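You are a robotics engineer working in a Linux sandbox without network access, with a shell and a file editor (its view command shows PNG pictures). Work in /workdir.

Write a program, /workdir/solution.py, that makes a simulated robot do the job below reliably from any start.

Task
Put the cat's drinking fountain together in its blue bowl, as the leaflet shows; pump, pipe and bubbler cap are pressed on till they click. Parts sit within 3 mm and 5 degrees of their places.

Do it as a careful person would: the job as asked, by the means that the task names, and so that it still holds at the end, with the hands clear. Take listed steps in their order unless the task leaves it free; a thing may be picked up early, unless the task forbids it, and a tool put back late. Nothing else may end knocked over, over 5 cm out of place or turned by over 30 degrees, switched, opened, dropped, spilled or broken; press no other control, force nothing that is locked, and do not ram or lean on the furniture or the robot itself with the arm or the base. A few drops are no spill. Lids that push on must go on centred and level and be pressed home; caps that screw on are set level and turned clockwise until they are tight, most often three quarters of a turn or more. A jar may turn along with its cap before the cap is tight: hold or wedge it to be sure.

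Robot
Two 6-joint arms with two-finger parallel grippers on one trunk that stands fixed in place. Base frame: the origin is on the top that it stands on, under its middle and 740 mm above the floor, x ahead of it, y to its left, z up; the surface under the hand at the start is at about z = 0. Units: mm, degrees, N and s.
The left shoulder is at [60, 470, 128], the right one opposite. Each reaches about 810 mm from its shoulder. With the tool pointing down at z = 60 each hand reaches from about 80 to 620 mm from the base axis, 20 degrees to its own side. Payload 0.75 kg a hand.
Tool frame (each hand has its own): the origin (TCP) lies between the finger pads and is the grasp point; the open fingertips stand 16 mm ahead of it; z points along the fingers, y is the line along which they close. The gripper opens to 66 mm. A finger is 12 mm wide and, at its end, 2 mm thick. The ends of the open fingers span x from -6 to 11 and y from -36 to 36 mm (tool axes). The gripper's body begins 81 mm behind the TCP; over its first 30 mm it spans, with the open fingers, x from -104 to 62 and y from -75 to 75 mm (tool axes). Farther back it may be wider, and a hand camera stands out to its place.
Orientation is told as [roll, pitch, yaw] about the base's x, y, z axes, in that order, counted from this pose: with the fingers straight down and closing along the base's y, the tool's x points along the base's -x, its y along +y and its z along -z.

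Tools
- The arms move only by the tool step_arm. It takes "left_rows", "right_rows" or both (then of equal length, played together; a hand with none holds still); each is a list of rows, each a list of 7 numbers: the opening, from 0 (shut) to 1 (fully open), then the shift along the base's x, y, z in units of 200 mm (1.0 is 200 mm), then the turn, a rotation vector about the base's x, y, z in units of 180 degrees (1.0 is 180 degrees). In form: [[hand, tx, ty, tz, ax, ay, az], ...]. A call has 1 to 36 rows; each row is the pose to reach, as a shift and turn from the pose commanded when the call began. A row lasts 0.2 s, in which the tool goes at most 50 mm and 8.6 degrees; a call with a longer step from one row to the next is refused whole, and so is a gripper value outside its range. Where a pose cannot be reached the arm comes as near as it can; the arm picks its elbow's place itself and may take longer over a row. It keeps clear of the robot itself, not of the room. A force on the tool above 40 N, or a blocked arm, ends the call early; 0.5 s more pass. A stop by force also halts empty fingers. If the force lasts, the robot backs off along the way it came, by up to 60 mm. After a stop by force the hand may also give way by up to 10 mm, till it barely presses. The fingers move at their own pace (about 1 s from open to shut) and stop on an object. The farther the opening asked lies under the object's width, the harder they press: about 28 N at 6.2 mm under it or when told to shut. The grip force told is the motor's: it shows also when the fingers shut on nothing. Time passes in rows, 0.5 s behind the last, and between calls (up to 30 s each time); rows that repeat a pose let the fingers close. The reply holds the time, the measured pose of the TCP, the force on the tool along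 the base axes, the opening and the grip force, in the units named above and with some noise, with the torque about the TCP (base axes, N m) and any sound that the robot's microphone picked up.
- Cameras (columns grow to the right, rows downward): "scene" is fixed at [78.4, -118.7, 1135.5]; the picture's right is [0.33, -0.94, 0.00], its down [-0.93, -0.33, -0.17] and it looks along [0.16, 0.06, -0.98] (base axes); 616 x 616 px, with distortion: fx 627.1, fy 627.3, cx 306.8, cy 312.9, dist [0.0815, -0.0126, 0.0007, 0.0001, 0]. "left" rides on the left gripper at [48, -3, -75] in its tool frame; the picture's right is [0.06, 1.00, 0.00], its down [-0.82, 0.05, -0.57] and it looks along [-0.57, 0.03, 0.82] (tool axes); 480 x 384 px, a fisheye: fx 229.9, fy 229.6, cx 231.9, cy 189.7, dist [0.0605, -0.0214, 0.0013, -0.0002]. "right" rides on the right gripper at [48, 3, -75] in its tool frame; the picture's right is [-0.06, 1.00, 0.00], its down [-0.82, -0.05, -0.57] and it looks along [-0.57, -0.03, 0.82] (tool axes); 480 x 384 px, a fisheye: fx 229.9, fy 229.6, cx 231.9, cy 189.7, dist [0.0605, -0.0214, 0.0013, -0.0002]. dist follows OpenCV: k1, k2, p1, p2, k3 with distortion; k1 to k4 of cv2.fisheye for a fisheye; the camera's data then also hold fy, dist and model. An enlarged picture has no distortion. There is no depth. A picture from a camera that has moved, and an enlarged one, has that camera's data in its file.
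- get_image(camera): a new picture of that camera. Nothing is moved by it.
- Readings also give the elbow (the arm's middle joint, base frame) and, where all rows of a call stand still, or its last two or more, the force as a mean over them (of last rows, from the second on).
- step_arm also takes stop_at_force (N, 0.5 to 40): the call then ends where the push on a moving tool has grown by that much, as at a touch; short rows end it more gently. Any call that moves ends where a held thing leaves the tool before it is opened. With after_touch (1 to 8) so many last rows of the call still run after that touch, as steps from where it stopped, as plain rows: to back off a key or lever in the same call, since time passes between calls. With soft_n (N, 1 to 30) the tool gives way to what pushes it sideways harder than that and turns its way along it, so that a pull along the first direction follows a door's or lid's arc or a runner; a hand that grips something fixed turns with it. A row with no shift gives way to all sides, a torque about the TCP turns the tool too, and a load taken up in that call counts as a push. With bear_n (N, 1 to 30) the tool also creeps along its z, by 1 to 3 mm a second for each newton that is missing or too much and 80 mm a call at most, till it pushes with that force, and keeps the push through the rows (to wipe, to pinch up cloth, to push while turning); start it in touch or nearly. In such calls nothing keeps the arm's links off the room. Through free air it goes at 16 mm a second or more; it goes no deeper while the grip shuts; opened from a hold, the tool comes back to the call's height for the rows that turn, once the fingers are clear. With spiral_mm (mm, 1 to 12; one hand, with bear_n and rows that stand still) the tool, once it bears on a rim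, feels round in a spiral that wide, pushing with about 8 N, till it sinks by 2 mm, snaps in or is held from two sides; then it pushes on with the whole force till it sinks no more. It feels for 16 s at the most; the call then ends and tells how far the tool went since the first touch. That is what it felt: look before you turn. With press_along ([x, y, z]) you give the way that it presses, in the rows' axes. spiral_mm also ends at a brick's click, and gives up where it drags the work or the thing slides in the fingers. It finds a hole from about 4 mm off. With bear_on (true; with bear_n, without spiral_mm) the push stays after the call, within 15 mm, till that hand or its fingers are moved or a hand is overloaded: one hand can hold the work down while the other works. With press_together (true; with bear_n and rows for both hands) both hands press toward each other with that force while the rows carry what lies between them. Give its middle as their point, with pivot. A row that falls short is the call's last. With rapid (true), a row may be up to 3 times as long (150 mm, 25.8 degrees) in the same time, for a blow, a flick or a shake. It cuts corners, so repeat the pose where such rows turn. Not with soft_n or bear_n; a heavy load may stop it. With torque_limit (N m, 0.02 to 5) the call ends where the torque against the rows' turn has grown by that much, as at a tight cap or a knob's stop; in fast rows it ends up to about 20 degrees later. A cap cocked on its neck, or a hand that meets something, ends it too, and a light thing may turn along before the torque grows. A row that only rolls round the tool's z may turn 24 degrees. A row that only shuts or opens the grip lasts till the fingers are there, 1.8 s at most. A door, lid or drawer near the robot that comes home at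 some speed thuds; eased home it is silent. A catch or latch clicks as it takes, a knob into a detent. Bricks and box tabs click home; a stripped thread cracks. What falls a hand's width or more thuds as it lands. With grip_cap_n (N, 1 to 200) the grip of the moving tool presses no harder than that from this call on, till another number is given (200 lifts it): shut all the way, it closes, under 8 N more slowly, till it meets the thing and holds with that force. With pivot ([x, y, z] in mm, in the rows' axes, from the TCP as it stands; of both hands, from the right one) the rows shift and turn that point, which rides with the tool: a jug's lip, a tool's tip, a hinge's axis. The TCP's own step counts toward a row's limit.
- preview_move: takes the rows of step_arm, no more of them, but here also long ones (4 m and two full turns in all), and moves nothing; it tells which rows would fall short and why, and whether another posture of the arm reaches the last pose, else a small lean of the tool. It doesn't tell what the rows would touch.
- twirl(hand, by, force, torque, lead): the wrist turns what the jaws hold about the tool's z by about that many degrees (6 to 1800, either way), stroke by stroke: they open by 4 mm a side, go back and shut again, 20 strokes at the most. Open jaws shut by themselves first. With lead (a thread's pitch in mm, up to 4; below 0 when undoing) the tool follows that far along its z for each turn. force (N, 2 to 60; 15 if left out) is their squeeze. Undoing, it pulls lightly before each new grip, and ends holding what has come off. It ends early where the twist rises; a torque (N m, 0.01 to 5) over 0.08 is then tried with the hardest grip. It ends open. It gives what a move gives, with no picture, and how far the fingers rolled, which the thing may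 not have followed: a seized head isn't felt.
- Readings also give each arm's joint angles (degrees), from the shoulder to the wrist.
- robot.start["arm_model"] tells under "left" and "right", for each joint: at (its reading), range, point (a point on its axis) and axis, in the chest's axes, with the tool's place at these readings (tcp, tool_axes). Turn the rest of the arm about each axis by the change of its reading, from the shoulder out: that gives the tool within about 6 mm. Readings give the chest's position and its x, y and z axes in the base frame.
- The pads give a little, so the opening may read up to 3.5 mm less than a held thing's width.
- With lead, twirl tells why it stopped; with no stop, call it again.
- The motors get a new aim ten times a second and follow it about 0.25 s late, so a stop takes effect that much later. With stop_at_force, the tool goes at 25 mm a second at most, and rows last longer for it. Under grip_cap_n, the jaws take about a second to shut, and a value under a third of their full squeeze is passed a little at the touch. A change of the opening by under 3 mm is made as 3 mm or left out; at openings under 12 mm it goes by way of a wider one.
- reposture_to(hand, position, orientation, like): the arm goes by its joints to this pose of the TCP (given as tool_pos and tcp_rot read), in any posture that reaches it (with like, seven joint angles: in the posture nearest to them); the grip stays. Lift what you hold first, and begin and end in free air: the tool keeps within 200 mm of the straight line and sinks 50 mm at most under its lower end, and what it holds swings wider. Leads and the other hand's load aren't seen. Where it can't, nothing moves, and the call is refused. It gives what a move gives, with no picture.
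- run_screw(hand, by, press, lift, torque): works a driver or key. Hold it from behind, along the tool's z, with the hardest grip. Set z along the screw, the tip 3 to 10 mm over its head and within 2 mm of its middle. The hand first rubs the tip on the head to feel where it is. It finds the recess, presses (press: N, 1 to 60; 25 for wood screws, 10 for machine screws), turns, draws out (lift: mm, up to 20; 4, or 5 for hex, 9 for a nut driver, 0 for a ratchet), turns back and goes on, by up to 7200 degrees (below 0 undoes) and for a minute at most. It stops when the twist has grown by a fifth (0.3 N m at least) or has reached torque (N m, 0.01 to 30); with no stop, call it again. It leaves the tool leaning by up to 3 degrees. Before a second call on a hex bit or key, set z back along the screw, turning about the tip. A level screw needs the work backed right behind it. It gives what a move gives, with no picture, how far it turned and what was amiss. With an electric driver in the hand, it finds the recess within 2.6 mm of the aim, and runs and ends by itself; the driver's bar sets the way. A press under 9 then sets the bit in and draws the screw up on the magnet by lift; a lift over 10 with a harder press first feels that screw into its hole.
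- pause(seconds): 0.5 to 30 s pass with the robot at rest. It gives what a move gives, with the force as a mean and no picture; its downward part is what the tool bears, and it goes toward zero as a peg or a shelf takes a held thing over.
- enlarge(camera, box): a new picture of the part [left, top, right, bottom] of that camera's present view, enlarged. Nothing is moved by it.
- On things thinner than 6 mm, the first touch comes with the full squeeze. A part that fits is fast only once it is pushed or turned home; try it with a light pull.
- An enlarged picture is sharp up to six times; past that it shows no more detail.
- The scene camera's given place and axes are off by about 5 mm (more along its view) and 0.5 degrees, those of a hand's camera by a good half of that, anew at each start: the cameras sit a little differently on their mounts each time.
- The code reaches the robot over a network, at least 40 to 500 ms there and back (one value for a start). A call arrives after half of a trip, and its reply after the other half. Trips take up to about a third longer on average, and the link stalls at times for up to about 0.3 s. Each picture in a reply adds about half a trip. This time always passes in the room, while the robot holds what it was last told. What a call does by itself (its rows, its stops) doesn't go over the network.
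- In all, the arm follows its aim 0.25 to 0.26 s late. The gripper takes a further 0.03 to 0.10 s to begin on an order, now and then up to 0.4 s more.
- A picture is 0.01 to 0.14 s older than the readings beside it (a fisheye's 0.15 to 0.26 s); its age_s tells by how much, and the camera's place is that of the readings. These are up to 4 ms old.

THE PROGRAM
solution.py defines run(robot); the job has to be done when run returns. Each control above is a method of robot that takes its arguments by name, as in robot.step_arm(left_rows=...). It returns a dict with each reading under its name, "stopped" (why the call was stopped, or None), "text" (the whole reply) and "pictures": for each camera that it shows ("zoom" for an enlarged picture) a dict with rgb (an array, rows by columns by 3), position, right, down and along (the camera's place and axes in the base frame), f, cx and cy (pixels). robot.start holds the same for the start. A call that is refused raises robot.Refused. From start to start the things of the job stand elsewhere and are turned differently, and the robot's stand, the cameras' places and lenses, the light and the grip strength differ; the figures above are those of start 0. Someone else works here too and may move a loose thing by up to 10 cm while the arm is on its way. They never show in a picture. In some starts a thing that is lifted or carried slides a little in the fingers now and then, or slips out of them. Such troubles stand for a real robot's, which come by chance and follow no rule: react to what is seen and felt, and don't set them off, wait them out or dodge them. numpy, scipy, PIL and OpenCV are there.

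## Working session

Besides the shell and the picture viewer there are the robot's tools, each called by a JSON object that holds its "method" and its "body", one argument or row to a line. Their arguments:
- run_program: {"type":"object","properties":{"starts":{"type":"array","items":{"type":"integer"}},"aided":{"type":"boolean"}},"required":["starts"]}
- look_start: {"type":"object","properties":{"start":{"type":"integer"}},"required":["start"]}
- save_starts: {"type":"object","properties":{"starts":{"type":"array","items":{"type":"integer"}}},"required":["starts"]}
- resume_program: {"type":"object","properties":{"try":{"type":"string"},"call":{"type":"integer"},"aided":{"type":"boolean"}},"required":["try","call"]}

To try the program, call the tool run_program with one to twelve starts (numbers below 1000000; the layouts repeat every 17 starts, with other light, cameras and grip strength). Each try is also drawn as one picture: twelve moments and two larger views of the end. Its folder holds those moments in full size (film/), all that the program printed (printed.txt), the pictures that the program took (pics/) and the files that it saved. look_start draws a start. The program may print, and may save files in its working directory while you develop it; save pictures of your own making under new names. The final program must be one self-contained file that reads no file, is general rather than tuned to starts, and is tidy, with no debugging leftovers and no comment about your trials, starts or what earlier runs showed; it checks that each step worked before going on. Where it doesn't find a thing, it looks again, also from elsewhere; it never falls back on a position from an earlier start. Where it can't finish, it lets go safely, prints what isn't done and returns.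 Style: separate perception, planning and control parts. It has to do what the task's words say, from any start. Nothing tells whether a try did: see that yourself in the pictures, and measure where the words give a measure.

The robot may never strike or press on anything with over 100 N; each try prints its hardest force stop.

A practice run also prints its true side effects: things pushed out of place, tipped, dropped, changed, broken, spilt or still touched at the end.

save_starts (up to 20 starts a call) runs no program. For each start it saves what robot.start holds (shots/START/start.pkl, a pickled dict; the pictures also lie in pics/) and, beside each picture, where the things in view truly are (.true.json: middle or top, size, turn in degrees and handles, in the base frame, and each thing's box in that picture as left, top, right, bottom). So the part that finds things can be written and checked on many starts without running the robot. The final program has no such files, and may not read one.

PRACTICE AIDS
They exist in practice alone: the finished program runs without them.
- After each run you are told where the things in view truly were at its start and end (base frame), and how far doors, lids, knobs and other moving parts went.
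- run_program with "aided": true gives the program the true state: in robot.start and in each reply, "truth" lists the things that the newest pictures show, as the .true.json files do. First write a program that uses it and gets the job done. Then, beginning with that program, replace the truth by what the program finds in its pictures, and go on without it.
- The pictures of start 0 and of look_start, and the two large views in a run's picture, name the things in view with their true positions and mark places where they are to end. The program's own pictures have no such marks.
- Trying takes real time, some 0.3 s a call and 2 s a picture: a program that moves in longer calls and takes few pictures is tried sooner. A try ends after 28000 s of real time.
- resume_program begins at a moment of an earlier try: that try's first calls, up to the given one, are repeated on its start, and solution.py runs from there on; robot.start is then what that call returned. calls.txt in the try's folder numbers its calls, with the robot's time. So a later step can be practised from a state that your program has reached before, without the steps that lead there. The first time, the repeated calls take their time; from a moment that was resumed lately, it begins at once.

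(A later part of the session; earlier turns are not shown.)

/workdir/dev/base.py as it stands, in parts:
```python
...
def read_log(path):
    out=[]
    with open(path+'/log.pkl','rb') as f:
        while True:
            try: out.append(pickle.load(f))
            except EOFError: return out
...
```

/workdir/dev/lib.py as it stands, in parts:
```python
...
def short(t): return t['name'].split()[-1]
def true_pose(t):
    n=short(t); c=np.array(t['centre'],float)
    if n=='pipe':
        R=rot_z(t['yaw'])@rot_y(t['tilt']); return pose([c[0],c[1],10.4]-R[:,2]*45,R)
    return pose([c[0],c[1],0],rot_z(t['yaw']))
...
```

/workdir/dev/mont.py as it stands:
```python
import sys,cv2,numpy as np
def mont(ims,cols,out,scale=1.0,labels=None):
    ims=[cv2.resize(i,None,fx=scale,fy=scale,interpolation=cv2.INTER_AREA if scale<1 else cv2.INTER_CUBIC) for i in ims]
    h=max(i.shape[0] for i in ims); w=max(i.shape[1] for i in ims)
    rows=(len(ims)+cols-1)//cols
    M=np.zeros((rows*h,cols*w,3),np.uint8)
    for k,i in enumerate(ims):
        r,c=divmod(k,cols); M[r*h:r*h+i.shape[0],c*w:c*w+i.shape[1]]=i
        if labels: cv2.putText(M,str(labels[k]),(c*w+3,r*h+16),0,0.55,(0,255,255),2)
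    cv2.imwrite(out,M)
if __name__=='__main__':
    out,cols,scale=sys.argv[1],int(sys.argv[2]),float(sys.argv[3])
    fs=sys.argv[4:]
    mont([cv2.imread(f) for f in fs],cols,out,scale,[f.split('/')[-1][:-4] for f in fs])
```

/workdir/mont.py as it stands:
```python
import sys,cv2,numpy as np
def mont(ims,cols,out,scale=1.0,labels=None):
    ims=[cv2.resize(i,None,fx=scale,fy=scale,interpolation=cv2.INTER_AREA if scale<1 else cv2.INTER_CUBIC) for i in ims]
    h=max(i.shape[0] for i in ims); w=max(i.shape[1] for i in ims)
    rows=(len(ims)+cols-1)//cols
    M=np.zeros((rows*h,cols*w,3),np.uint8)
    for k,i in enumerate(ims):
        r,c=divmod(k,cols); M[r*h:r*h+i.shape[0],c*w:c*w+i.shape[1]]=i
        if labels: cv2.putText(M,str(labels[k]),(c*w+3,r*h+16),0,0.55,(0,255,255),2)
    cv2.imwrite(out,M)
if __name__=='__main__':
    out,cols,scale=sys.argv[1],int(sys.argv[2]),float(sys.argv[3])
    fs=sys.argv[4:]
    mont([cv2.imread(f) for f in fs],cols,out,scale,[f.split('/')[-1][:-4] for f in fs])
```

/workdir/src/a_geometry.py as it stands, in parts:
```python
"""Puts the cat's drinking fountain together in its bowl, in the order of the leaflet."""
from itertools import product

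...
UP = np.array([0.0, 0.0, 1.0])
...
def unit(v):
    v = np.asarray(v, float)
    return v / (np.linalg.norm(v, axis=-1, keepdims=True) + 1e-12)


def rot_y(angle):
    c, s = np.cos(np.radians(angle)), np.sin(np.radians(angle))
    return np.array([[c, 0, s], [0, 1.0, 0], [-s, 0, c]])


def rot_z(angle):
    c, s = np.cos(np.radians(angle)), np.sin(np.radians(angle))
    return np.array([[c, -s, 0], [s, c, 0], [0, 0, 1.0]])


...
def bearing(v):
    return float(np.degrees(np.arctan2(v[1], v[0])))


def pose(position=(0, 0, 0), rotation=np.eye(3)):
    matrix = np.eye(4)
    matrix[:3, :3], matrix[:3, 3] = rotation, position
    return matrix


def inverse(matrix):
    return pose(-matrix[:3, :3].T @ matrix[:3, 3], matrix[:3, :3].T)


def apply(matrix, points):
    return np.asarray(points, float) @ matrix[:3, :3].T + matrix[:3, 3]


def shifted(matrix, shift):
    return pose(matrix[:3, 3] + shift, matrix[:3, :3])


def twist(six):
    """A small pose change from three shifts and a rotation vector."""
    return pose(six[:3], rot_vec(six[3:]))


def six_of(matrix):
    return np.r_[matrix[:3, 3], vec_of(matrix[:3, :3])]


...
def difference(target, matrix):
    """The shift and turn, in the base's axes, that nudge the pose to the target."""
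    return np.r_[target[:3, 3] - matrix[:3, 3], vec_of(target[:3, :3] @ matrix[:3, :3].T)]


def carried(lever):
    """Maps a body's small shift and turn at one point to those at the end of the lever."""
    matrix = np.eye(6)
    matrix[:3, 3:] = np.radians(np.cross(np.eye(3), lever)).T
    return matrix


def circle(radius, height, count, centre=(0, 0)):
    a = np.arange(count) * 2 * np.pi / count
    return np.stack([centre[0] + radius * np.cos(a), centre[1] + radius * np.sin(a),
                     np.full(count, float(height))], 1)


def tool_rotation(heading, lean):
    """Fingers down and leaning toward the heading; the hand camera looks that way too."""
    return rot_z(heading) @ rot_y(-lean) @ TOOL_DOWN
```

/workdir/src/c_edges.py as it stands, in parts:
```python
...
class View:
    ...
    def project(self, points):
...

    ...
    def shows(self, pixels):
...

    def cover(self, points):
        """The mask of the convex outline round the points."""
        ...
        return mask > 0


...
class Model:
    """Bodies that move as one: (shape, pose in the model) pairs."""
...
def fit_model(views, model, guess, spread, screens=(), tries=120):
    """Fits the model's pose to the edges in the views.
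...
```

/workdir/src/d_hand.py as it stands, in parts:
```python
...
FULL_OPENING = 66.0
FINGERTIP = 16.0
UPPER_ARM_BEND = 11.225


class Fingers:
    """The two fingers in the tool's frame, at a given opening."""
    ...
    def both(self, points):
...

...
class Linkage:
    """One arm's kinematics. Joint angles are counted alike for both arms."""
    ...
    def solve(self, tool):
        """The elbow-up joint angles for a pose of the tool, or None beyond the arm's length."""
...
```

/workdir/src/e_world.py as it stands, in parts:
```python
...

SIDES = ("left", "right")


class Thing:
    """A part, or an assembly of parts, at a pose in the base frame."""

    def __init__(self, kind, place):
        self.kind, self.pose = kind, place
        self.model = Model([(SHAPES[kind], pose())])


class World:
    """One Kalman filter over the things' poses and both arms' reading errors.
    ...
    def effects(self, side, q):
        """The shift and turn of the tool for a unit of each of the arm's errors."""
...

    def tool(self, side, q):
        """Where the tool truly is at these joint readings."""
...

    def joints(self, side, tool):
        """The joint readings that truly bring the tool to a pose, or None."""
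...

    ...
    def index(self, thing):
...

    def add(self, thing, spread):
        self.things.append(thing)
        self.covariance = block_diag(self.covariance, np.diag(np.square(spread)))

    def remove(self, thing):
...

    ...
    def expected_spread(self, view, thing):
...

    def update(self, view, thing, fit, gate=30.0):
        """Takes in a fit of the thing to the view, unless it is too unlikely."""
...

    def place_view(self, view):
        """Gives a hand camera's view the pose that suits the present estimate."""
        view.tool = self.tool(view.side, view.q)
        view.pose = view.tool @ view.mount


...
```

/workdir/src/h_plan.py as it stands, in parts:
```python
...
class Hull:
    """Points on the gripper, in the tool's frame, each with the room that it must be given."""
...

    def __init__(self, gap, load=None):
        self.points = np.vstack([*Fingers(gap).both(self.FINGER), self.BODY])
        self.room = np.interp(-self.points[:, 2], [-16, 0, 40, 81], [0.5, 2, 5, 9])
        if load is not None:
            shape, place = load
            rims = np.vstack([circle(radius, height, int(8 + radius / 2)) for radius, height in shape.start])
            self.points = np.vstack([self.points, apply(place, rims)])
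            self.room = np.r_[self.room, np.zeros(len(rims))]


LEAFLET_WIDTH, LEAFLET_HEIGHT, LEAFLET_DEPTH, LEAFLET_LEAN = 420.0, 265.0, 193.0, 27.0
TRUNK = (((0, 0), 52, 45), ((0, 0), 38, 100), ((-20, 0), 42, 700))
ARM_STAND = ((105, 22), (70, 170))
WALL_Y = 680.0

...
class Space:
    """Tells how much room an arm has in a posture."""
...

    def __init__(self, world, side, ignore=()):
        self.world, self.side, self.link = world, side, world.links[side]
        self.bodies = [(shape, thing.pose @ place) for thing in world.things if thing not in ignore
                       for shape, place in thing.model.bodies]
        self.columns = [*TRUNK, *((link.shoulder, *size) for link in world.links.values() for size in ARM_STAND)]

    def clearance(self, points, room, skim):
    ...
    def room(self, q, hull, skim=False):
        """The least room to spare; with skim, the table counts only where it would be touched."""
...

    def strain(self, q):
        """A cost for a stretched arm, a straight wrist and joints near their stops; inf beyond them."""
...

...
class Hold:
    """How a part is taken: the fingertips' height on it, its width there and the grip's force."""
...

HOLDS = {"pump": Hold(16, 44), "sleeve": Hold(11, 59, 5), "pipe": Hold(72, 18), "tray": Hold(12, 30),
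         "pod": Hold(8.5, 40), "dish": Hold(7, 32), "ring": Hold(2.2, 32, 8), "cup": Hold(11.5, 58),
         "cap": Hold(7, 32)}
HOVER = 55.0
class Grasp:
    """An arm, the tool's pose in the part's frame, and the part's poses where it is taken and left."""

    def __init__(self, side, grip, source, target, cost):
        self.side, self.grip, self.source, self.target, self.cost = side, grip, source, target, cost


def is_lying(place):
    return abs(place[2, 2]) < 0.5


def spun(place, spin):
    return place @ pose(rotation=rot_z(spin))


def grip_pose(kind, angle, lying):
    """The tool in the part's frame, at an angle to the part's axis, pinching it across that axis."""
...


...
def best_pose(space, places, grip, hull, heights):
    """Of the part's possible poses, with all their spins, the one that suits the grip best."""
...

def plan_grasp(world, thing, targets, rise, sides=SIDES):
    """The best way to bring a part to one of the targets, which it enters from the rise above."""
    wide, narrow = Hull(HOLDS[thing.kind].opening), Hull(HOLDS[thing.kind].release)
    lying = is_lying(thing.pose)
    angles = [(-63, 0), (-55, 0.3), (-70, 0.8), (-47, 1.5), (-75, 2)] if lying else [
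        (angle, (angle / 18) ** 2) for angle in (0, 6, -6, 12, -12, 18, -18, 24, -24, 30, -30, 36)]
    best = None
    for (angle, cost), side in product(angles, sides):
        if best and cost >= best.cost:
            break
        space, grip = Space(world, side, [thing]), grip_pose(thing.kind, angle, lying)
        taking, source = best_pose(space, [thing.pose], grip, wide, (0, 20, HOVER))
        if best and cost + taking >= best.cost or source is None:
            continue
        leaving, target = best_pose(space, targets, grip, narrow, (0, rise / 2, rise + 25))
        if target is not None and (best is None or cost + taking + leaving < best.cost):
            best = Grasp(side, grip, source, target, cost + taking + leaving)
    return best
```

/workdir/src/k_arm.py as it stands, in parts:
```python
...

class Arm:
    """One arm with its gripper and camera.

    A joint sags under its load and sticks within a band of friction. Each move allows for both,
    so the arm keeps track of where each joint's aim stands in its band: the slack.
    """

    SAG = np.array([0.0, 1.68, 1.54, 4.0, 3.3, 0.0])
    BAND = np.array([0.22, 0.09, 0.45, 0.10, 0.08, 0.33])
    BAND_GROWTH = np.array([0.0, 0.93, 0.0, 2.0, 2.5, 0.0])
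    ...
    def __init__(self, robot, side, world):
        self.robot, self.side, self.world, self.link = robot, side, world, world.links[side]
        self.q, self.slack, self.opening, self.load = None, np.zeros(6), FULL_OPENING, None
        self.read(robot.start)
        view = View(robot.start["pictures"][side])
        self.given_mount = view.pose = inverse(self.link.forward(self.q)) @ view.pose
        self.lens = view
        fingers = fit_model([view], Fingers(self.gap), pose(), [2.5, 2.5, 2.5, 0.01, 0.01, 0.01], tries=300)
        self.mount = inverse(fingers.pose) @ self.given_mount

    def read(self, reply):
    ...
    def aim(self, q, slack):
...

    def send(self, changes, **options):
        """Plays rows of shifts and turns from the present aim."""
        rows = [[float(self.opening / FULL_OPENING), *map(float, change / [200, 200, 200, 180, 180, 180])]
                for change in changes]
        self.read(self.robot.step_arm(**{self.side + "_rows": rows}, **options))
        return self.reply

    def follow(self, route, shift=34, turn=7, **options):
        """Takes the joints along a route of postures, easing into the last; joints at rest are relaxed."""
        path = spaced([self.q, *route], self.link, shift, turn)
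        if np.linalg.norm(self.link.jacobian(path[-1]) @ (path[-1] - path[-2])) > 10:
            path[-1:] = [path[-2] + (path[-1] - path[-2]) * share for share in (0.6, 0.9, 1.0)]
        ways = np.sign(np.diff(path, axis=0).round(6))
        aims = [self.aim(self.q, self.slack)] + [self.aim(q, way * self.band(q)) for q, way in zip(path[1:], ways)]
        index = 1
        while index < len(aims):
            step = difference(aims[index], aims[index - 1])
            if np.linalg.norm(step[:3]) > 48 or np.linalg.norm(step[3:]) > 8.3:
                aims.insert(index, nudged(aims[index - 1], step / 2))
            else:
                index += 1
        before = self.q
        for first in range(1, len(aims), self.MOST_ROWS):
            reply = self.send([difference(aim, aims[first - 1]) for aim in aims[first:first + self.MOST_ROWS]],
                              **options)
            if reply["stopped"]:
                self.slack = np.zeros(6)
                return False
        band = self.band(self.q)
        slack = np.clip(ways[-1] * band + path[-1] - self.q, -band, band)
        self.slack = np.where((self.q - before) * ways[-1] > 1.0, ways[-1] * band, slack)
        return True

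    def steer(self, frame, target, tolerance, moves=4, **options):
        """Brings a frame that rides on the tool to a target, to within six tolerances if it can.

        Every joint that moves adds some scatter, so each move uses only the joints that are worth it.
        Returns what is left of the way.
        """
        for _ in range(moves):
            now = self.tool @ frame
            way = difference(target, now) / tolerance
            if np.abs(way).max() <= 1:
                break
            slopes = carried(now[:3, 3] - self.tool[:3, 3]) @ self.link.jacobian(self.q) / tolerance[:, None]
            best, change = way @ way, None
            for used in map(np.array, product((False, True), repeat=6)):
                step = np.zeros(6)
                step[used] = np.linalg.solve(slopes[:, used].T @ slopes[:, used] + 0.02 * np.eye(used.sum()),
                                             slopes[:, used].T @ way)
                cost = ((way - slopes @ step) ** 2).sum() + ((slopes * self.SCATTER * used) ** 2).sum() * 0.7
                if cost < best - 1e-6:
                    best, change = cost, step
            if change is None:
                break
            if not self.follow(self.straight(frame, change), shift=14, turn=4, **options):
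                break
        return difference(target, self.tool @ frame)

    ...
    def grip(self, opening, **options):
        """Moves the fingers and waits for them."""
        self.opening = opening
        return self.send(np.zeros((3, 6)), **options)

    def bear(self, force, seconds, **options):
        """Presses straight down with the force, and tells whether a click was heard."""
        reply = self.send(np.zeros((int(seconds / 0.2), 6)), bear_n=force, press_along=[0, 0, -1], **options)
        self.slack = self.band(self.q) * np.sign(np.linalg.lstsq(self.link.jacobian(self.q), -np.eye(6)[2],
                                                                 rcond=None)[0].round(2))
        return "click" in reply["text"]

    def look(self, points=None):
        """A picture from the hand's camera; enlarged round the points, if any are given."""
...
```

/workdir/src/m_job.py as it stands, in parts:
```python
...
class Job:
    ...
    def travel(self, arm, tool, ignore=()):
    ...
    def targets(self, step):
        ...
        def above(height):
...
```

```bash
cd /workdir; cat > src/f_find.py <<'E'


# ======================================================================================
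# Perception: finding the leaflet and the loose parts on the table.
# ======================================================================================

TABLE = ((-20.0, -620.0), (730.0, 620.0))
LEAFLET_WIDTH, LEAFLET_HEIGHT, LEAFLET_DEPTH, LEAFLET_LEAN = 420.0, 265.0, 193.0, 27.0
TRUNK = (((0, 0), 52, 45), ((0, 0), 38, 100), ((-20, 0), 42, 700))
ARM_STAND = ((105, 22), (70, 170))

# Blueness, greenness and lightness beside the table's wood, and how much each may vary.
COLOURS = {"bowl": ((0.85, 0.05, -0.4), (0.15, 0.05, 0.3)), "pump": ((0.47, -0.03, -0.75), (0.07, 0.05, 0.2)),
           "sleeve": ((0.95, -0.04, -0.5), (0.14, 0.04, 0.25)), "pipe": ((0.45, -0.04, 0.05), (0.06, 0.03, 0.22)),
           "tray": ((0.41, -0.03, 0.3), (0.06, 0.03, 0.22)), "pod": ((0.55, 0.18, -0.5), (0.08, 0.045, 0.25)),
           "dish": ((0.48, -0.03, 0.05), (0.06, 0.03, 0.3)), "ring": ((-0.45, -0.07, -0.35), (0.15, 0.05, 0.3)),
           "cup": ((0.67, 0.01, -0.3), (0.12, 0.05, 0.28)), "cap": ((0.41, -0.03, 0.35), (0.06, 0.03, 0.22))}


def fixed_columns(world):
    """The trunk and the arms' stands, as (centre, radius, height)."""
    return [*TRUNK, *((link.shoulder[:2], *size) for link in world.links.values() for size in ARM_STAND)]


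def sheet_points(across, up):
    """Points of the leaflet's leaning sheet; its origin is the middle of its front edge."""
    across, up = np.broadcast_arrays(np.asarray(across, float), np.asarray(up, float))
    return np.stack([up * np.tan(np.radians(LEAFLET_LEAN)), across, up], -1).reshape(-1, 3)


def grown(mask, pixels):
    return cv2.dilate(mask.astype(np.uint8), cv2.getStructuringElement(cv2.MORPH_ELLIPSE, (2 * pixels + 1,) * 2)) > 0


class Overview:
    """A wide view of the table, with its colours told apart from the wood."""

    def __init__(self, view):
        self.view = view
        ground = view.ground(np.indices(view.size[::-1])[::-1].transpose(1, 2, 0), 0)[..., :2]
        self.table = (view.clear > 0) & (ground > TABLE[0]).all(2) & (ground < TABLE[1]).all(2)
        colour = np.log(cv2.GaussianBlur(view.rgb, (0, 0), 0.7) + 10)
        blue = colour[..., 2] - colour[..., 0]
        colour -= np.median(colour[self.table & (blue <= np.percentile(blue[self.table], 40))], 0)
        self.tints = colour @ np.array([[-1, -0.5, 1 / 3], [0, 1, 1 / 3], [1, -0.5, 1 / 3]])
        self.not_wood = np.abs(self.tints[..., 0] - 0.03) > 0.25

    def at(self, image, points):
        """The image's values where the points show, and 0 where they don't."""
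        pixels = self.view.project(points)
        shown = self.view.shows(pixels)
        u, v = np.moveaxis(pixels.round().astype(int), -1, 0) * shown
        return image[v, u] * shown

    def open_table(self, world, things):
        """The mask of the table where neither the robot, the leaflet nor one of these things hides it."""
        hidden = np.zeros_like(self.table)
        for centre, radius, height in fixed_columns(world):
            hidden |= self.view.cover(np.vstack([circle(radius, z, 24, centre) for z in (0, min(height, 170))]))
        for thing in things:
            hidden |= self.view.cover(thing.model.corners(thing.pose))
        if world.leaflet is not None:
            sheet = sheet_points(np.linspace(-0.5, 0.5, 12)[:, None] * LEAFLET_WIDTH, np.linspace(0, LEAFLET_HEIGHT, 8))
            foot = sheet * [LEAFLET_DEPTH / sheet[:, 0].max(), 1, 0]
            hidden |= grown(self.view.cover(apply(world.leaflet, np.vstack([sheet, foot]))), 2)
        return self.table & ~grown(hidden, 2)

    def blobs(self, free):
        """Masks of the patches that are not wood, the largest first."""
        patches = ndimage.binary_opening(ndimage.binary_closing(self.not_wood & free) & free, np.ones((2, 2)))
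        labels, _ = ndimage.label(ndimage.binary_fill_holes(patches) & free)
        sizes = np.bincount(labels.ravel())[1:]
        return [labels == index + 1 for index in np.argsort(-sizes) if sizes[index] >= 60]

    def mismatch(self, blob, kind):
        """How far the blob's colour is from that of a kind of part, in squared deviations."""
        blue, green, light = self.tints[blob & self.not_wood].T
        mean, spread = COLOURS[kind]
        return (((np.array([np.median(blue), np.percentile(green, 85), np.median(light)]) - mean) / spread) ** 2).sum()

    def overlay(self, blob, free, model, stance):
        """Slides a part's silhouette over the blob: its best pose, and how well the two then overlap."""
        middle = model.corners(stance).mean(0)
        place = shifted(stance, self.view.ground(np.argwhere(blob).mean(0)[::-1], middle[2]) - middle)
        votes = np.where(blob, 1.0, -1.0 * free).astype(np.float32)
        for _ in range(2):
            outline = self.view.cover(model.corners(place))
            if not outline.any():
                return place, 0.0
            window = ndimage.find_objects(outline.astype(int))[0]
            reach = int(np.sqrt(outline.sum()) / 2) + 2
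            around = np.pad(votes, reach)[tuple(slice(part.start, part.stop + 2 * reach) for part in window)]
            scores = cv2.matchTemplate(around, outline[window].astype(np.float32), cv2.TM_CCORR)
            middle = model.corners(place).mean(0)
            pixel = self.view.project(middle) + cv2.minMaxLoc(scores)[3] - reach
            place = shifted(place, self.view.ground(pixel, middle[2]) - middle)
        corners = model.corners(place)
        outline = self.view.cover(corners)
        in_sight = min((outline & free).sum() / max(outline.sum(), 1), self.at(self.view.clear, corners).mean() + 0.15)
        return place, (outline & blob).sum() / (outline & free | blob).sum() * min(1, in_sight / 0.7)

    def guesses(self, blob, free):
        """The parts, each at a pose, that the blob may be by its colour and outline."""
        things = []
        for kind in COLOURS:
            if self.mismatch(blob, kind) < 14:
                spots = self.view.ground(np.argwhere(blob)[:, ::-1], 10)[:, :2]
                heading = bearing(np.linalg.eigh(np.cov(spots.T))[1][:, 1])
                for stance in stances(kind, heading):
                    thing = Thing(kind, stance)
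                    thing.pose, overlap = self.overlay(blob, free, thing.model, stance)
                    if overlap > 0.55:
                        things.append(thing)
        return things


def lying(kind, heading):
    """The pose of a part that lies on its side, with its axis toward the heading."""
    shape = SHAPES[kind]
    slopes = np.arange(80, 100, 0.1)
    drops = np.array([(shape.start @ [np.sin(slope), -np.cos(slope)]).max() for slope in np.radians(slopes)])
    best = np.argmin(drops + np.cos(np.radians(slopes)) * shape.height / 2)
    return pose(UP * drops[best], rot_z(heading) @ rot_y(slopes[best]))


def stances(kind, heading):
    """The poses in which a part may rest on the table, when its outline is longest toward the heading."""
    if kind == "pipe":
        return [lying(kind, heading), lying(kind, heading + 180)]
    return [pose(rotation=rot_z(spin)) for spin in (range(0, 120, 20) if kind == "tray" else [0])]


def find_leaflet(overviews):
    """The leaflet's pose that best parts white paper from wood along its front and sides, or None."""
    half = LEAFLET_WIDTH / 2
    along, rising = np.linspace(-half + 8, half - 8, 15), np.linspace(8, 110, 6)
    sides = np.array([[-1], [1]])
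    maps = [(overview, np.where(overview.not_wood, np.clip(overview.tints[..., 2] * 2 + 1.2, -1, 1), -1.0),
             np.where(overview.not_wood, -1.0, 1.0)) for overview in overviews]
    best, steps = np.array([480.0, 0.0, 0.0]), np.array([20.0, 20.0, 6.0])
    for counts, margin in (((12, 20, 7), 18), ((3, 3, 3), 9), ((3, 3, 3), 5), ((3, 3, 3), 4)):
        inside = np.vstack([sheet_points(along, margin), sheet_points(sides * (half - margin), rising)])
        outside = np.vstack([sheet_points(along, 0) - [margin, 0, 0], sheet_points(sides * (half + margin), rising)])
        options = best + steps * np.array(list(product(*(range(-count, count + 1) for count in counts))))
        turns = Rotation.from_euler("z", options[:, 2:], degrees=True).as_matrix()
        scores = np.zeros((len(options), len(inside)))
        for overview, paper, wood in maps:
            on, off = (overview.at(image, points @ turns.transpose(0, 2, 1) + options[:, None] * [1, 1, 0])
                       for image, points in ((paper, inside), (wood, outside)))
            scores += np.where(on * off == 0, 0, np.minimum(on, off) + 0.5 * (on + off)) / 2
        scores = np.clip(scores, -2, 2).mean(1)
        best, steps = options[scores.argmax()], steps / 2.5
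    return pose(best * [1, 1, 0], rot_z(best[2])) if scores.max() > 0.4 else None
E
python - <<'E'
import re
p='/workdir/src/h_plan.py'; s=open(p).read()
s=s.replace('''LEAFLET_WIDTH, LEAFLET_HEIGHT, LEAFLET_DEPTH, LEAFLET_LEAN = 420.0, 265.0, 193.0, 27.0
TRUNK = (((0, 0), 52, 45), ((0, 0), 38, 100), ((-20, 0), 42, 700))
ARM_STAND = ((105, 22), (70, 170))
''','')
s=s.replace("self.columns = [*TRUNK, *((link.shoulder, *size) for link in world.links.values() for size in ARM_STAND)]","self.columns = fixed_columns(world)")
open(p,'w').write(s)
p='/workdir/src/e_world.py'; s=open(p).read()
s=s.replace('''    def add(self, thing, spread):
        self.things.append(thing)
        self.covariance = block_diag(self.covariance, np.diag(np.square(spread)))
''','''    def add(self, thing, spread, holder=None):
        """Takes in a thing; if its pose is reckoned from a holding arm, it shares that arm's errors."""
        rows = np.zeros((6, len(self.covariance)))
        if holder:
            lever = thing.pose[:3, 3] - holder.tool[:3, 3]
            rows[:, self.span[holder.side]] = carried(lever) @ self.effects(holder.side, holder.q)
        link = self.covariance @ rows.T
        self.covariance = np.block([[self.covariance, link], [link.T, rows @ link + np.diag(np.square(spread))]])
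        self.things.append(thing)
''')
open(p,'w').write(s)
E
cd dev; cat > t15.py <<'E'
from lib import *
import time
def views_of(st):
    L=read_log(f'../runs/010_start{st}'); S=L[0][2]
    w=World({s:Linkage(S['arm_model'][s],np.array(S['chest position'])) for s in SIDES})
    class R: start=S
    arms={s:Arm(R,s,w) for s in SIDES}; out=[]; T={}
    for n,k,r in L:
        if n=='step_arm':
            for a in arms.values(): a.read(r)
        if n=='get_image':
            a=arms[k['camera']]
            class RR:
                def get_image(s,camera): return r
            a.robot=RR(); out.append(a.look())
            for t in r['truth']: T[(short(t),tuple(t['centre']))]=t
    return w,out,list(T.values())
def err(th,T):
    c=[(np.linalg.norm(true_pose(t)[:2,3]-th.pose[:2,3]),t) for t in T if short(t)==th.kind]
    return min(c,key=lambda a:a[0])[0] if c else 999
if __name__=='__main__':
  for st in sys.argv[1:]:
    w,V,T=views_of(st); O=[Overview(v) for v in V]
    t0=time.time(); w.leaflet=find_leaflet(O); t=[t for t in T if short(t)=='leaflet'][0]; R=rot_z(t['yaw']+90)
    print(st,'leaflet',None if w.leaflet is None else difference(w.leaflet,pose([*t['centre'][:2],0]-R[:,0]*96.5,R)),'%.1fs'%(time.time()-t0))
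    for o in O:
        free=o.open_table(w,[]); out=[]; t0=time.time()
        for b in o.blobs(free):
            G=o.guesses(b,free); seen=set()
            s=' '.join('%s%.0f'%(g.kind,err(g,T)) for g in G if g.kind not in seen and not seen.add(g.kind))
            out.append('[%d %s]'%(b.sum(),s))
        print('  ',' '.join(out),'%.1fs'%(time.time()-t0))
E
OMP_NUM_THREADS=1 python t15.py 25 18 19
```

```text
25 leaflet [-15.48  -4.01  -0.     0.     0.     1.38] 0.9s
   [6178 tray12 dish716] [6066 bowl18] [1352 sleeve11 cup328] [1010 ] [915 ] [674 pump13 cup404] [512 pod14] [436 pod15] [426 pipe11] [322 ring10] 0.4s
   [3152 tray10 dish728] [1483 ] [967 sleeve9 cup331] [598 pump11 cup396] [506 pod17] [427 pod18] [346 ] [341 pipe529] [304 pod22 cup153] [303 pipe18] [242 pipe586] [225 ring9] [182 ] 0.6s
   [2962 ] [1310 ] [1124 sleeve15 cup333] [350 ring15] [171 ] [123 cap695] 0.3s
   [10574 bowl15] [7286 bowl322 tray747 dish15] [1549 tray24 dish715] [1036 pump408 sleeve345 cup12] [657 pod14] [551 pod16] [514 pod16] [466 pump18 cup411] [240 cap9] 0.5s
   [3578 tray730 dish10] [1943 ] [1443 tray34 dish705] [644 pump412 sleeve346 cup13] [580 pod15] [543 pod17] [527 pod13] [440 pump31 cup405] [185 cap12] [183 ] 0.5s
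   [2411 bowl13] [1047 pump402 sleeve334 cup15] [400 cap12] 0.1s
18 leaflet [ 2.94 16.24 -0.    0.    0.    1.29] 0.7s
   [10783 bowl15] [4919 tray18 dish750] [2315 bowl282 tray694 dish38] [1392 sleeve13 cup597] [713 pump10 sleeve142 cup699] [513 pod14] [308 pod30] [231 ring20] 0.3s
   [3033 ] [1715 tray683 dish45] [1106 sleeve21 cup602] [1061 ] [584 pump17 cup701] [500 pod22] [316 ] [309 pod37] [145 ring26] 0.4s
   [2090 bowl9] [737 sleeve6 cup585] [193 ring12] [143 pod29] 0.1s
   [10158 bowl33] [8414 bowl302 tray715 dish20] [3061 ] [739 pipe23] [496 pod23 cup268] [454 ] [452 pod30] [286 cap22] [284 pump62 sleeve197 pipe414 cup750] 0.5s
   [6133 tray712 dish31] [4866 bowl33] [687 ] [603 pod24] [547 pod32 cup537] [492 pipe513 cup377] [477 pump646 sleeve549 cup43] [360 pod33] [358 pipe140] [315 pump54 sleeve188 cup744] [207 cap36] [128 ] 0.5s
   [4722 bowl336 tray715 dish17] [4567 ] [1178 sleeve566 cup18] [463 pod32] [345 cap22] [211 ] [184 cap249] [84 ] 0.5s
19 leaflet None 0.7s
   [9801 ] [9214 bowl8] [5340 tray11 dish798] [1039 tray766] [845 pump6] [653 sleeve278 cup15] [605 pod6] [225 pipe16 cap642] [217 ] 0.4s
   [6942 bowl188] [1876 tray12 dish812] [1234 sleeve14 cup281] [535 pipe562] [450 pump17 cup137] [353 pod10] [321 pod20] [312 pump136 sleeve283 cup20] [304 pipe16] [126 ] 0.5s
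   [5520 tray3 dish791] [5114 bowl9] [3969 ] [686 pipe4] 0.3s
   [10357 ] [7417 bowl427 tray798 dish33] [4162 bowl2] [1615 ] [1235 sleeve269 cup16] [720 pump19 sleeve134 pipe484 cup160] [495 pod13] [471 pod15 cup147] [449 pipe249 cup582] [325 ring10] [159 ] [155 cap33] 0.5s
   [5094 bowl306] [2280 ] [1310 sleeve5 cup288] [891 sleeve277 cup31] [635 pump17 cup142] [629 tray42 dish763] [594 pod21] [439 pod16 cup247] [330 pod43] [198 ] [181 cap54] [172 ] [126 ring30] [65 ] 0.6s
   [4679 ] [2938 ] [1837 ] [1216 ] [929 sleeve266 cup41] [398 pod39] [369 cap17] [257 ring46] 0.3s
```

```bash
cd /workdir; python - <<'E'
p='/workdir/src/e_world.py'; s=open(p).read()
s=s.replace('''    def __init__(self, kind, place):
        self.kind, self.pose = kind, place
        self.model = Model([(SHAPES[kind], pose())])
''','''    def __init__(self, kind, place, model=None):
        self.kind, self.pose = kind, place
        self.model = model or Model([(SHAPES[kind], pose())])

    @property
    def corners(self):
        return self.model.corners(self.pose)

    @property
    def has_pockets(self):
        return any(shape.fittings for shape, _ in self.model.bodies)

    def play(self, shift, turn):
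        """Deviations for the thing sliding and turning on the table, as far as a turn would show."""
        return np.array([shift, shift, 0, 0, 0, turn * (self.has_pockets or is_lying(self.pose))])
''')
s=s.replace('''SIDES = ("left", "right")

''','''SIDES = ("left", "right")


def is_lying(place):
    return abs(place[2, 2]) < 0.5

''')
s=s.replace('''    def place_view(self, view):''','''    def add_sighted(self, thing, view):
        """Takes in a thing that rests on the table, of which the view tells the direction alone."""
        self.add(thing, thing.play(60, 7) + [0, 0, 0.3, 0.2, 0.2, 0.01])
        ray = unit(apply(inverse(thing.pose), view.pose[:3, 3]))
        across = block_diag((np.eye(3) - np.outer(ray, ray)) / 3.0 ** 2, np.zeros((3, 3)))
        self.update(view, thing, Fit(thing.pose, across, np.zeros(6), 1.0, 0))

    def place_view(self, view):''')
open(p,'w').write(s)

p='/workdir/src/a_geometry.py'; s=open(p).read()
s=s.replace('''def twist(six):''','''def spun(matrix, spin):
    """The pose turned about its own z."""
    return matrix @ pose(rotation=rot_z(spin))


def twist(six):''')
open(p,'w').write(s)

p='/workdir/src/f_find.py'; s=open(p).read()
a=s.index('    def guesses(self'); b=s.index('def lying(')
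s=s[:a]+'''    def guesses(self, blob, free, fountain):
        """The things, each at a pose, that the blob may be by its colour and outline."""
        spots = self.view.ground(np.argwhere(blob)[:, ::-1], 10)[:, :2]
        heading = bearing(np.linalg.eigh(np.cov(spots.T))[1][:, 1])
        filled = len(fountain.bodies) > 1
        options = [Thing("bowl", pose(), fountain)] if filled else []
        options += [Thing(kind, stance) for kind in COLOURS for stance in stances(kind, heading)
                    if self.mismatch(blob, kind) < 14 and not (filled and kind == "bowl")]
        things = []
        for option in options:
            place, overlap = self.overlay(blob, free, option.model, option.pose)
            if overlap > 0.55:
                spins = range(0, 360 if option.kind == "bowl" else 120, 20) if option.has_pockets else [0]
                things += [Thing(option.kind, spun(place, spin), option.model) for spin in spins]
        return things


'''+s[b:]
s=s.replace('''    return [pose(rotation=rot_z(spin)) for spin in (range(0, 120, 20) if kind == "tray" else [0])]
''','''    return [pose()]
''')
s=s.replace("thing.model.corners(thing.pose)","thing.corners")
open(p,'w').write(s)

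p='/workdir/src/h_plan.py'; s=open(p).read()
s=s.replace('''def is_lying(place):
    return abs(place[2, 2]) < 0.5


def spun(place, spin):
    return place @ pose(rotation=rot_z(spin))


''','')
s=s.replace('''    def __init__(self, gap, load=None):
        self.points = np.vstack([*Fingers(gap).both(self.FINGER), self.BODY])
        self.room = np.interp(-self.points[:, 2], [-16, 0, 40, 81], [0.5, 2, 5, 9])
        if load is not None:
            shape, place = load
            rims = np.vstack([circle(radius, height, int(8 + radius / 2)) for radius, height in shape.start])
            self.points = np.vstack([self.points, apply(place, rims)])
''','''    def __init__(self, gap, load=None, caution=1.0):
        self.points = np.vstack([*Fingers(gap).both(self.FINGER), self.BODY])
        self.room = caution * np.interp(-self.points[:, 2], [-16, 0, 40, 81], [0.5, 2, 5, 9])
        if load is not None:
            rims = np.vstack([circle(radius, height, int(8 + radius / 2)) for radius, height in SHAPES[load.kind].start])
            self.points = np.vstack([self.points, apply(load.pose, rims)])
''')
s=s.replace('''HOLDS = {"pump": Hold(16, 44), "sleeve": Hold(11, 59, 5), "pipe": Hold(72, 18), "tray": Hold(12, 30),
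         "pod": Hold(8.5, 40), "dish": Hold(7, 32), "ring": Hold(2.2, 32, 8), "cup": Hold(11.5, 58),''','''HOLDS = {"pump": Hold(16, 44), "sleeve": Hold(11, 59, 1.0), "pipe": Hold(72, 18), "tray": Hold(12, 30),
         "pod": Hold(8.5, 40), "dish": Hold(7, 32), "ring": Hold(2.2, 32, 1.2), "cup": Hold(11.5, 58),''')
a=s.index('def plan_grasp(')
s=s[:a]+'''def grip_angles(source, target):
    """Angles between the tool and the part's axis, each with its cost, that may suit both poses."""
    if is_lying(source) and not is_lying(target):
        return [(-63, 0), (-55, 0.3), (-70, 0.8), (-47, 1.5), (-75, 2)]
    middles = (90, -90) if is_lying(source) else (0,)
    return [(middle + lean, (lean / 18) ** 2) for lean in (0, 6, -6, 12, -12, 18, -18, 24, -24, 30, -30, 36)
            for middle in middles]


def plan_grasp(world, thing, targets, rise, ignore=None):
    """The best way to bring a part to one of the targets, which it enters from the rise above."""
    wide, narrow = Hull(HOLDS[thing.kind].opening), Hull(HOLDS[thing.kind].release)
    best = None
    for (angle, cost), side in product(grip_angles(thing.pose, targets[0]), SIDES):
        if best and cost >= best.cost:
            break
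        space, grip = Space(world, side, ignore or thing), grip_pose(thing.kind, angle, is_lying(thing.pose))
        taking, source = best_pose(space, [thing.pose], grip, wide, (0, 20, HOVER))
        if best and cost + taking >= best.cost or source is None:
            continue
        leaving, target = best_pose(space, targets, grip, narrow, (0, rise / 2, rise + 25))
        if target is not None and (best is None or cost + taking + leaving < best.cost):
            best = Grasp(thing, side, grip, source, target, cost + taking + leaving)
    return best


def resting_places(world, thing):
    """Poses for a part on free patches of the table, the nearest first; a lying part points to a shoulder."""
    spots = np.array([thing.pose[:3, 3], *product(range(200, 480, 45), range(-360, 361, 45), [0])]) * [1, 1, 0]
    space = Space(world, SIDES[0], thing)
    for spot in sorted(spots, key=lambda spot: np.linalg.norm(spot[:2] - thing.pose[:2, 3])):
        shoulder = min((link.shoulder for link in world.links.values()), key=lambda at: np.linalg.norm(at - spot))
        stance = lying(thing.kind, bearing(shoulder - spot)) if thing.kind == "pipe" else pose()
        place = shifted(stance, spot - thing.model.corners(stance).mean(0) * [1, 1, 0])
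        if space.clearance(thing.model.corners(place) + UP, 0.0, skim=True) > 28:
            yield place


def plan_detour(world, thing, targets, rise):
    """A way to lay a part down elsewhere, so that it can then be brought to one of the targets."""
    for place in islice(resting_places(world, thing), 25):
        onward = plan_grasp(world, Thing(thing.kind, place), targets, rise, ignore=thing)
        grasp = onward and onward.cost < 4 and plan_grasp(world, thing, [place], 20)
        if grasp:
            return grasp
    return None


def viewpoint(world, side, point, distance, slant):
    """A pose of the tool with room round it, from which its camera sees the point at about that slant."""
    space, hull = Space(world, side), Hull(FULL_OPENING)
    best = (np.inf, None)
    for turn, lean, farther in product((0, 25, -25, 50, -50, 80, -80), (0, -9, 9, -18, 18), (0, 70)):
        cost = (turn / 60) ** 2 + (lean / 10) ** 2 + farther / 25
        if cost < best[0]:
            rotation = tool_rotation(bearing(point - space.link.shoulder) + turn, slant + lean - SIGHT_ANGLE)
            tool = pose(point, rotation) @ pose(-CAMERA_PLACE - rot_y(-SIGHT_ANGLE)[:, 2] * (distance + farther))
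            q = space.link.solve(tool)
            cost += space.strain(q)
            if cost < best[0] and space.room(q, hull) > 20:
                best = (cost, tool)
    return best[1]
'''
s=s.replace('''    """An arm, the tool's pose in the part's frame, and the part's poses where it is taken and left."""

    def __init__(self, side, grip, source, target, cost):
        self.side, self.grip, self.source, self.target, self.cost = side, grip, source, target, cost
''','''    """A part, an arm, the tool's pose in the part's frame, and the part's poses where it is taken and left."""

    def __init__(self, thing, side, grip, source, target, cost):
        self.thing, self.side, self.grip = thing, side, grip
        self.source, self.target, self.cost = source, target, cost
''')
s=s.replace("def __init__(self, world, side, ignore=()):","def __init__(self, world, side, ignore=None):").replace("if thing not in ignore","if thing is not ignore")
open(p,'w').write(s)

p='/workdir/src/a_geometry.py'; s=open(p).read()
s=s.replace("from itertools import product","from collections import Counter\nfrom itertools import islice, product")
open(p,'w').write(s)
p='/workdir/src/d_hand.py'; s=open(p).read()
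s=s.replace("UPPER_ARM_BEND = 11.225\n","UPPER_ARM_BEND = 11.225\nCAMERA_PLACE = np.array([48.0, 0.0, -75.0])\nSIGHT_ANGLE = 14.0  # from the tool's axis to the middle of what the camera sees past the fingers\n")
open(p,'w').write(s)

p='/workdir/src/k_arm.py'; s=open(p).read()
s=s.replace('''class Arm:
    """One arm''','''class Mishap(Exception):
    """Something went otherwise than planned, and the step needs a fresh look."""


class Arm:
    """One arm''')
s=s.replace('''        self.q, self.slack, self.opening, self.load = None, np.zeros(6), FULL_OPENING, None
''','''        self.q, self.slack, self.opening = None, np.zeros(6), FULL_OPENING
        self.load, self.clicked = None, False
''')
s=s.replace('''        self.read(self.robot.step_arm(**{self.side + "_rows": rows}, **options))
        return self.reply
''','''        reply = self.robot.step_arm(**{self.side + "_rows": rows}, **options)
        self.read(reply)
        self.clicked |= any(sound in str(reply.get("heard")) for sound in ("snap", "click"))
        if reply["stopped"] or reply.get("heard"): trace("   !!", self.side, reply["stopped"], reply.get("heard"), self.gap)  # dev
        if reply["stopped"]:
            self.slack = np.zeros(6)
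        if self.load and ("left the tool" in str(reply["stopped"]) or self.gap < 0.7 * HOLDS[self.load.kind].width):
            kind, self.load = self.load.kind, None
            raise Mishap(f"the {kind} left the fingers")
        return not reply["stopped"]
''')
s=s.replace('''        """Plays rows of shifts and turns from the present aim."""''','''        """Plays rows of shifts and turns from the present aim, and tells whether they ran to their end."""''')
s=s.replace('''            reply = self.send([difference(aim, aims[first - 1]) for aim in aims[first:first + self.MOST_ROWS]],
                              **options)
            if reply["stopped"]:
                self.slack = np.zeros(6)
                return False
''','''            if not self.send([difference(aim, aims[first - 1]) for aim in aims[first:first + self.MOST_ROWS]]):
                return False
''')
s=s.replace("def follow(self, route, shift=34, turn=7, **options):","def follow(self, route, shift=34, turn=7):")
s=s.replace("def steer(self, frame, target, tolerance, moves=4, **options):","def steer(self, frame, target, tolerance, moves=4):")
s=s.replace("shift=14, turn=4, **options):","shift=14, turn=4):")
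s=s.replace('''    def steer(self''','''    def travel(self, tool, ignore=None):
        """Takes the tool to a pose by a route with room to spare."""
        goal = self.world.joints(self.side, tool)
        if goal is None:
            raise Mishap("a pose is out of reach")
        hull = Hull(self.gap, self.load) if self.load else Hull(max(self.gap, self.opening))
        route = Space(self.world, self.side, ignore).route(self.q, goal, hull)
        arrived = self.follow(route[1:])
        trace("travel", self.side, len(route), difference(tool, self.tool))  # dev
        if not arrived:
            raise Mishap("the arm was stopped on its way")

    def park(self):
        sign = np.sign(self.link.shoulder[1])
        tool = pose([300, 450 * sign, 280], tool_rotation(-10 * sign, 10))
        if np.linalg.norm(self.tool[:3, 3] - tool[:3, 3]) > 40:
            self.travel(tool)

    def rise(self, height):
        """Lifts the tool straight up."""
        self.steer(pose(), shifted(self.tool, UP * height), SLIDE, moves=1)

    def steer(self''')
s=s.replace('''        return self.send(np.zeros((3, 6)), **options)''','''        self.send(np.zeros((3, 6)), **options)''')
s=s.replace('''        """Presses straight down with the force, and tells whether a click was heard."""
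        reply = self.send(''','''        """Presses straight down with the force."""
        self.send(''')
s=s.replace('''        return "click" in reply["text"]\n''','')
s=s.replace('''class Mishap(''','''# Tolerances for steering: three shifts and three turns, in the base's axes.
ROUGH = np.array([1.5, 1.5, 2.0, 1.0, 1.0, 2.0])
PINCH = np.array([1.2, 1.2, 0.8, 1.5, 1.5, 3.0])
FINE = np.array([0.45, 0.45, 1.6, 1.2, 1.2, 6.0])
SLIDE = np.array([0.5, 0.5, 2.0, 0.8, 0.8, 3.0])


class Mishap(''')
open(p,'w').write(s)
E
cat > src/l_scout.py <<'E'


# ======================================================================================
# Looking about: using the hands' cameras to keep the world up to date.
# ======================================================================================

# Places of the left hand over the table (x, y, heading, lean); the right hand's are their mirror images.
LOOKOUTS = (((330, 170, -10, -8), (170, 200, 10, -10), (450, 400, 0, 0)),
            ((230, 130, -65, -8), (400, 240, -55, 0), (400, 260, 45, 0), (290, 400, -20, -15)))
LOOKOUT_HEIGHT = 310.0
FOUND, RECOGNISED = 0.38, 0.5  # shares of a thing's edges that must show: if expected there, and if not


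class Scout:
    """Finds the things, and checks on them from close by."""

    def __init__(self, world, arms, kinds):
        self.world, self.arms, self.needed = world, arms, Counter(kinds)
        self.fountain = Thing("bowl", pose())
        self.oriented = set()

    def missing(self):
        loads = [arm.load for arm in self.arms.values() if arm.load]
        return self.needed - Counter(thing.kind for thing in self.world.things + loads)

    def other(self, arm):
        return next(other for other in self.arms.values() if other is not arm)

    def fit(self, view, thing, tries=200):
        """The thing's edges fitted to a view, near where it is expected."""
        screens = [(other.model, other.pose) for other in self.world.things if other is not thing]
        screens += [(arm.load.model, arm.tool @ arm.load.pose) for arm in self.arms.values()
                    if arm.load and arm.load.model is not thing.model]
        fit = fit_model([view], thing.model, thing.pose, self.world.expected_spread(view, thing), screens, tries)
        snap(view, [(thing.model, fit.pose)], screens)  # dev
        trace("fit", thing.kind, "%.2f" % fit.support, fit.count, difference(fit.pose, thing.pose), fit.pose[:3, 3])  # dev
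        return fit

    def observe(self, view, thing):
        """Corrects the world by a view of a known thing, and tells whether the thing was there."""
        fit = self.fit(view, thing)
        return fit.support > FOUND and self.world.update(view, thing, fit)

    def observe_again(self, view, thing):
        """Like observe, for a thing that may have been pushed since it was last seen."""
        for shift, turn in ((1.5, 2), (8, 8)):
            self.world.doubt(thing, thing.play(shift, turn))
            fit = self.fit(view, thing)
            if fit.support > (FOUND if shift < 5 else RECOGNISED) and self.world.update(view, thing, fit):
                return True
        return False

    def check_load(self, arm, view):
        """Measures how the held part sits in the fingers."""
        load = arm.load
        fits = [fit_model([view], load.model, view.tool @ load.pose, np.array([1, 1, 1, 2, 2, 2]) * doubt, tries=150)
                for doubt in (0.8, 4)]
        fit = fits[1] if fits[1].support > max(fits[0].support + 0.08, FOUND) else fits[0]
        snap(view, [(load.model, fit.pose)])  # dev
        trace("load", load.kind, "%.2f %.2f" % (fits[0].support, fits[1].support), fit.count, difference(fit.pose, view.tool @ load.pose), arm.gap)  # dev
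        if fit.support > 0.3:
            load.pose = inverse(view.tool) @ fit.pose

    def watch_load(self, view, arm):
        """Corrects the holding arm's errors by the other hand's view of its load."""
        thing = Thing(arm.load.kind, arm.tool @ arm.load.pose, arm.load.model)
        self.world.add(thing, [0.3, 0.3, 0.3, 0.4, 0.4, 1.0], holder=arm)
        self.observe(view, thing)
        self.world.remove(thing)

    def identify(self, arm, guesses):
        """Takes a closer look at a blob. Returns the view, the best guess and its fit."""
        view = arm.look(np.vstack([thing.corners for thing in guesses]))
        fits = []
        for thing in guesses:
            self.world.add_sighted(thing, view)
            fits.append(self.fit(view, thing, tries=150))
            self.world.remove(thing)
        return (view, *max(zip(guesses, fits), key=lambda pair: pair[1].support))

    def discover(self, arm, overview, wanted, known):
        """Looks through the overview's blobs for wanted kinds of things; yields view, thing and fit for each."""
        tried = set()
        while True:
            free = overview.open_table(self.world, known)
            blob = next((blob for blob in overview.blobs(free) if blob.tobytes() not in tried), None)
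            if blob is None:
                return
            tried.add(blob.tobytes())
            guesses = overview.guesses(blob, free, self.fountain.model)
            if any(thing.kind in wanted() for thing in guesses):
                view, thing, fit = self.identify(arm, guesses)
                if fit.support > RECOGNISED and thing.kind in wanted():
                    yield view, thing, fit

    def take_in(self, view, thing, fit):
        if thing.kind == "bowl":
            if self.fountain in self.world.things:
                return self.world.update(view, self.fountain, fit)
            self.fountain.pose, thing = thing.pose, self.fountain
        self.world.add_sighted(thing, view)
        taken = self.world.update(view, thing, fit)
        trace("FOUND", thing.kind, taken, thing.pose[:3, 3])  # dev
        if not taken:
            self.world.remove(thing)
        return taken

    def examine(self, arm, overviews):
        """Brings the world in line with what the hand sees from where it is."""
        overview = Overview(arm.look())
        if arm not in self.oriented:
            if not any(self.take_in(*found) for found in self.discover(arm, overview, lambda: ["bowl"], [])):
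                return
            self.oriented.add(arm)
        self.world.place_view(overview.view)
        for thing in list(self.world.things):
            in_sight = overview.at(overview.view.clear, thing.corners).mean()
            if in_sight > 0.7 and not self.observe(overview.view, thing) and in_sight == 1:
                if overview.not_wood[overview.view.cover(thing.corners)].mean() < 0.3:
                    self.world.remove(thing)
        if overviews is not None:
            overviews.append(overview)
            for earlier in overviews:
                self.world.place_view(earlier.view)
            self.world.leaflet = find_leaflet(overviews)
            trace("leaflet", None if self.world.leaflet is None else six_of(self.world.leaflet))  # dev
        for found in self.discover(arm, overview, self.missing, self.world.things):
            self.take_in(*found)
            self.world.place_view(overview.view)

    def lookouts(self, spot):
        """Arms with free hands, and poses for them: first over the spot, if there is one, then all about."""
        arms = [arm for arm in self.arms.values() if not arm.load]
        if spot is not None:
            arms.sort(key=lambda arm: np.linalg.norm(arm.link.shoulder - spot))
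            for slant, arm in product((8, 30), arms):
                yield arm, viewpoint(self.world, arm.side, spot * [1, 1, 0], 340, slant)
        for group, arm in product(LOOKOUTS * 2, arms):
            sign = np.sign(arm.link.shoulder[1])
            for x, y, heading, lean in group:
                yield arm, pose([x, y * sign, LOOKOUT_HEIGHT], tool_rotation(heading * sign, lean))

    def search(self, kind=None, spot=None):
        """Looks about till a part of the kind is known; with no kind, till the leaflet and all parts are."""
        overviews = None if kind else []
        for arm, tool in self.lookouts(spot):
            if tool is None:
                continue
            self.other(arm).park()
            arm.travel(tool)
            self.examine(arm, overviews)
            if kind in {thing.kind for thing in self.world.things} or not (kind or self.missing() or len(overviews) < 5):
                return
E
cd dev; cat >> lib.py <<'E'
def trace(*a): pass
def snap(*a): pass
def truth(*a): pass
def extra(*a): pass
E
cat > t16.py <<'E'
from lib import *
import lib,time
from t15 import err
def tr(*a):
    if a[0] in sys.argv: print('  ',*[np.round(x,1) if isinstance(x,np.ndarray) else x for x in a])
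lib.trace=tr
for st in (18,19,21,25,28,29,30,33):
    L=read_log(f'../runs/010_start{st}'); S=L[0][2]; t0=time.time()
    w=World({s:Linkage(S['arm_model'][s],np.array(S['chest position'])) for s in SIDES})
    class R:
        start=S
        def get_image(s,camera): return r
        def enlarge(s,camera,box): return {'pictures':{'zoom':r['pictures'][camera]}}
    arms={s:Arm(R(),s,w) for s in SIDES}; T={}
    sc=Scout(w,arms,'bowl pump sleeve pipe tray pod pod pod dish ring cup cap'.split()); O=[]; left=[]
    for n,k,r in L:
        if n=='step_arm':
            for a in arms.values(): a.read(r)
        if n=='get_image':
            sc.examine(arms[k['camera']],O); left.append(sum(sc.missing().values()))
            for t in r['truth']: T[(short(t),tuple(t['centre']))]=t
    T=list(T.values()); t=[t for t in T if short(t)=='leaflet'][0]; Rz=rot_z(t['yaw']+90)
    print(st,left,dict(sc.missing()),' '.join('%s%.1f'%(g.kind,err(g,T)) for g in w.things),None if w.leaflet is None else difference(w.leaflet,pose([*t['centre'][:2],0]-Rz[:,0]*96.5,Rz))[[0,1,5]],'%.0fs'%(time.time()-t0))
E
mv ../src/m_job.py ../tmp/m_job_old.py; OMP_NUM_THREADS=1 python t16.py
```

```text
18 [4, 4, 3, 1, 1, 0] {} bowl5.6 tray6.2 dish5.2 sleeve5.3 pump4.2 pod4.4 pod4.2 ring6.8 pod6.1 pipe6.3 cap7.1 cup7.4 [ 4.86 -7.76 -0.06] 7s
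19 [4, 3, 2, 0, 0, 0] {} bowl6.9 tray5.7 dish6.4 pump6.5 cup6.5 pod6.5 pod6.6 pipe5.6 sleeve6.5 pod7.8 ring7.3 cap6.7 [ 6.01 -3.35 -0.84] 6s
21 [6, 4, 4, 0, 0, 0] {} bowl1.5 tray2.6 sleeve2.2 ring1.9 pod1.7 pod0.7 pump1.6 pipe2.3 dish1.7 cup2.0 pod1.3 cap2.3 [-0.99 -0.4   0.52] 8s
25 [3, 3, 3, 0, 0, 0] {} bowl4.2 tray4.4 sleeve2.9 pump1.4 pod2.6 pod3.2 pipe9.8 ring3.7 pod5.9 dish7.5 cup5.9 cap7.8 [4.36 4.63 0.75] 6s
28 [6, 3, 3, 0, 0, 0] {} bowl1.9 tray7.2 pipe3.6 pod1.2 ring5.1 pump3.7 dish2.5 sleeve3.2 pod2.1 cup2.3 pod4.2 cap2.9 [-1.04  1.75  1.42] 7s
29 [3, 2, 2, 0, 0, 0] {} bowl4.3 tray2.9 dish6.5 sleeve3.9 pipe4.6 pod5.7 pod5.0 pod5.4 ring4.0 pump3.8 cup6.5 cap6.1 [ 6.36 -0.85  0.56] 7s
30 [4, 3, 3, 2, 1, 0] {} bowl1.3 tray3.4 dish1.9 sleeve2.6 pod1.7 pipe2.7 pod2.0 ring2.1 pump2.1 cap0.7 pod1.0 cup1.2 [-0.43 -1.4   1.  ] 7s
33 [2, 1, 1, 1, 1, 1] {'cup': 1} bowl2.3 tray3.2 dish4.2 sleeve1.1 pump1.3 pod2.4 pod2.4 pod3.0 ring3.1 cap3.9 pipe3.9 [-0.07 -6.96  0.33] 7s
```

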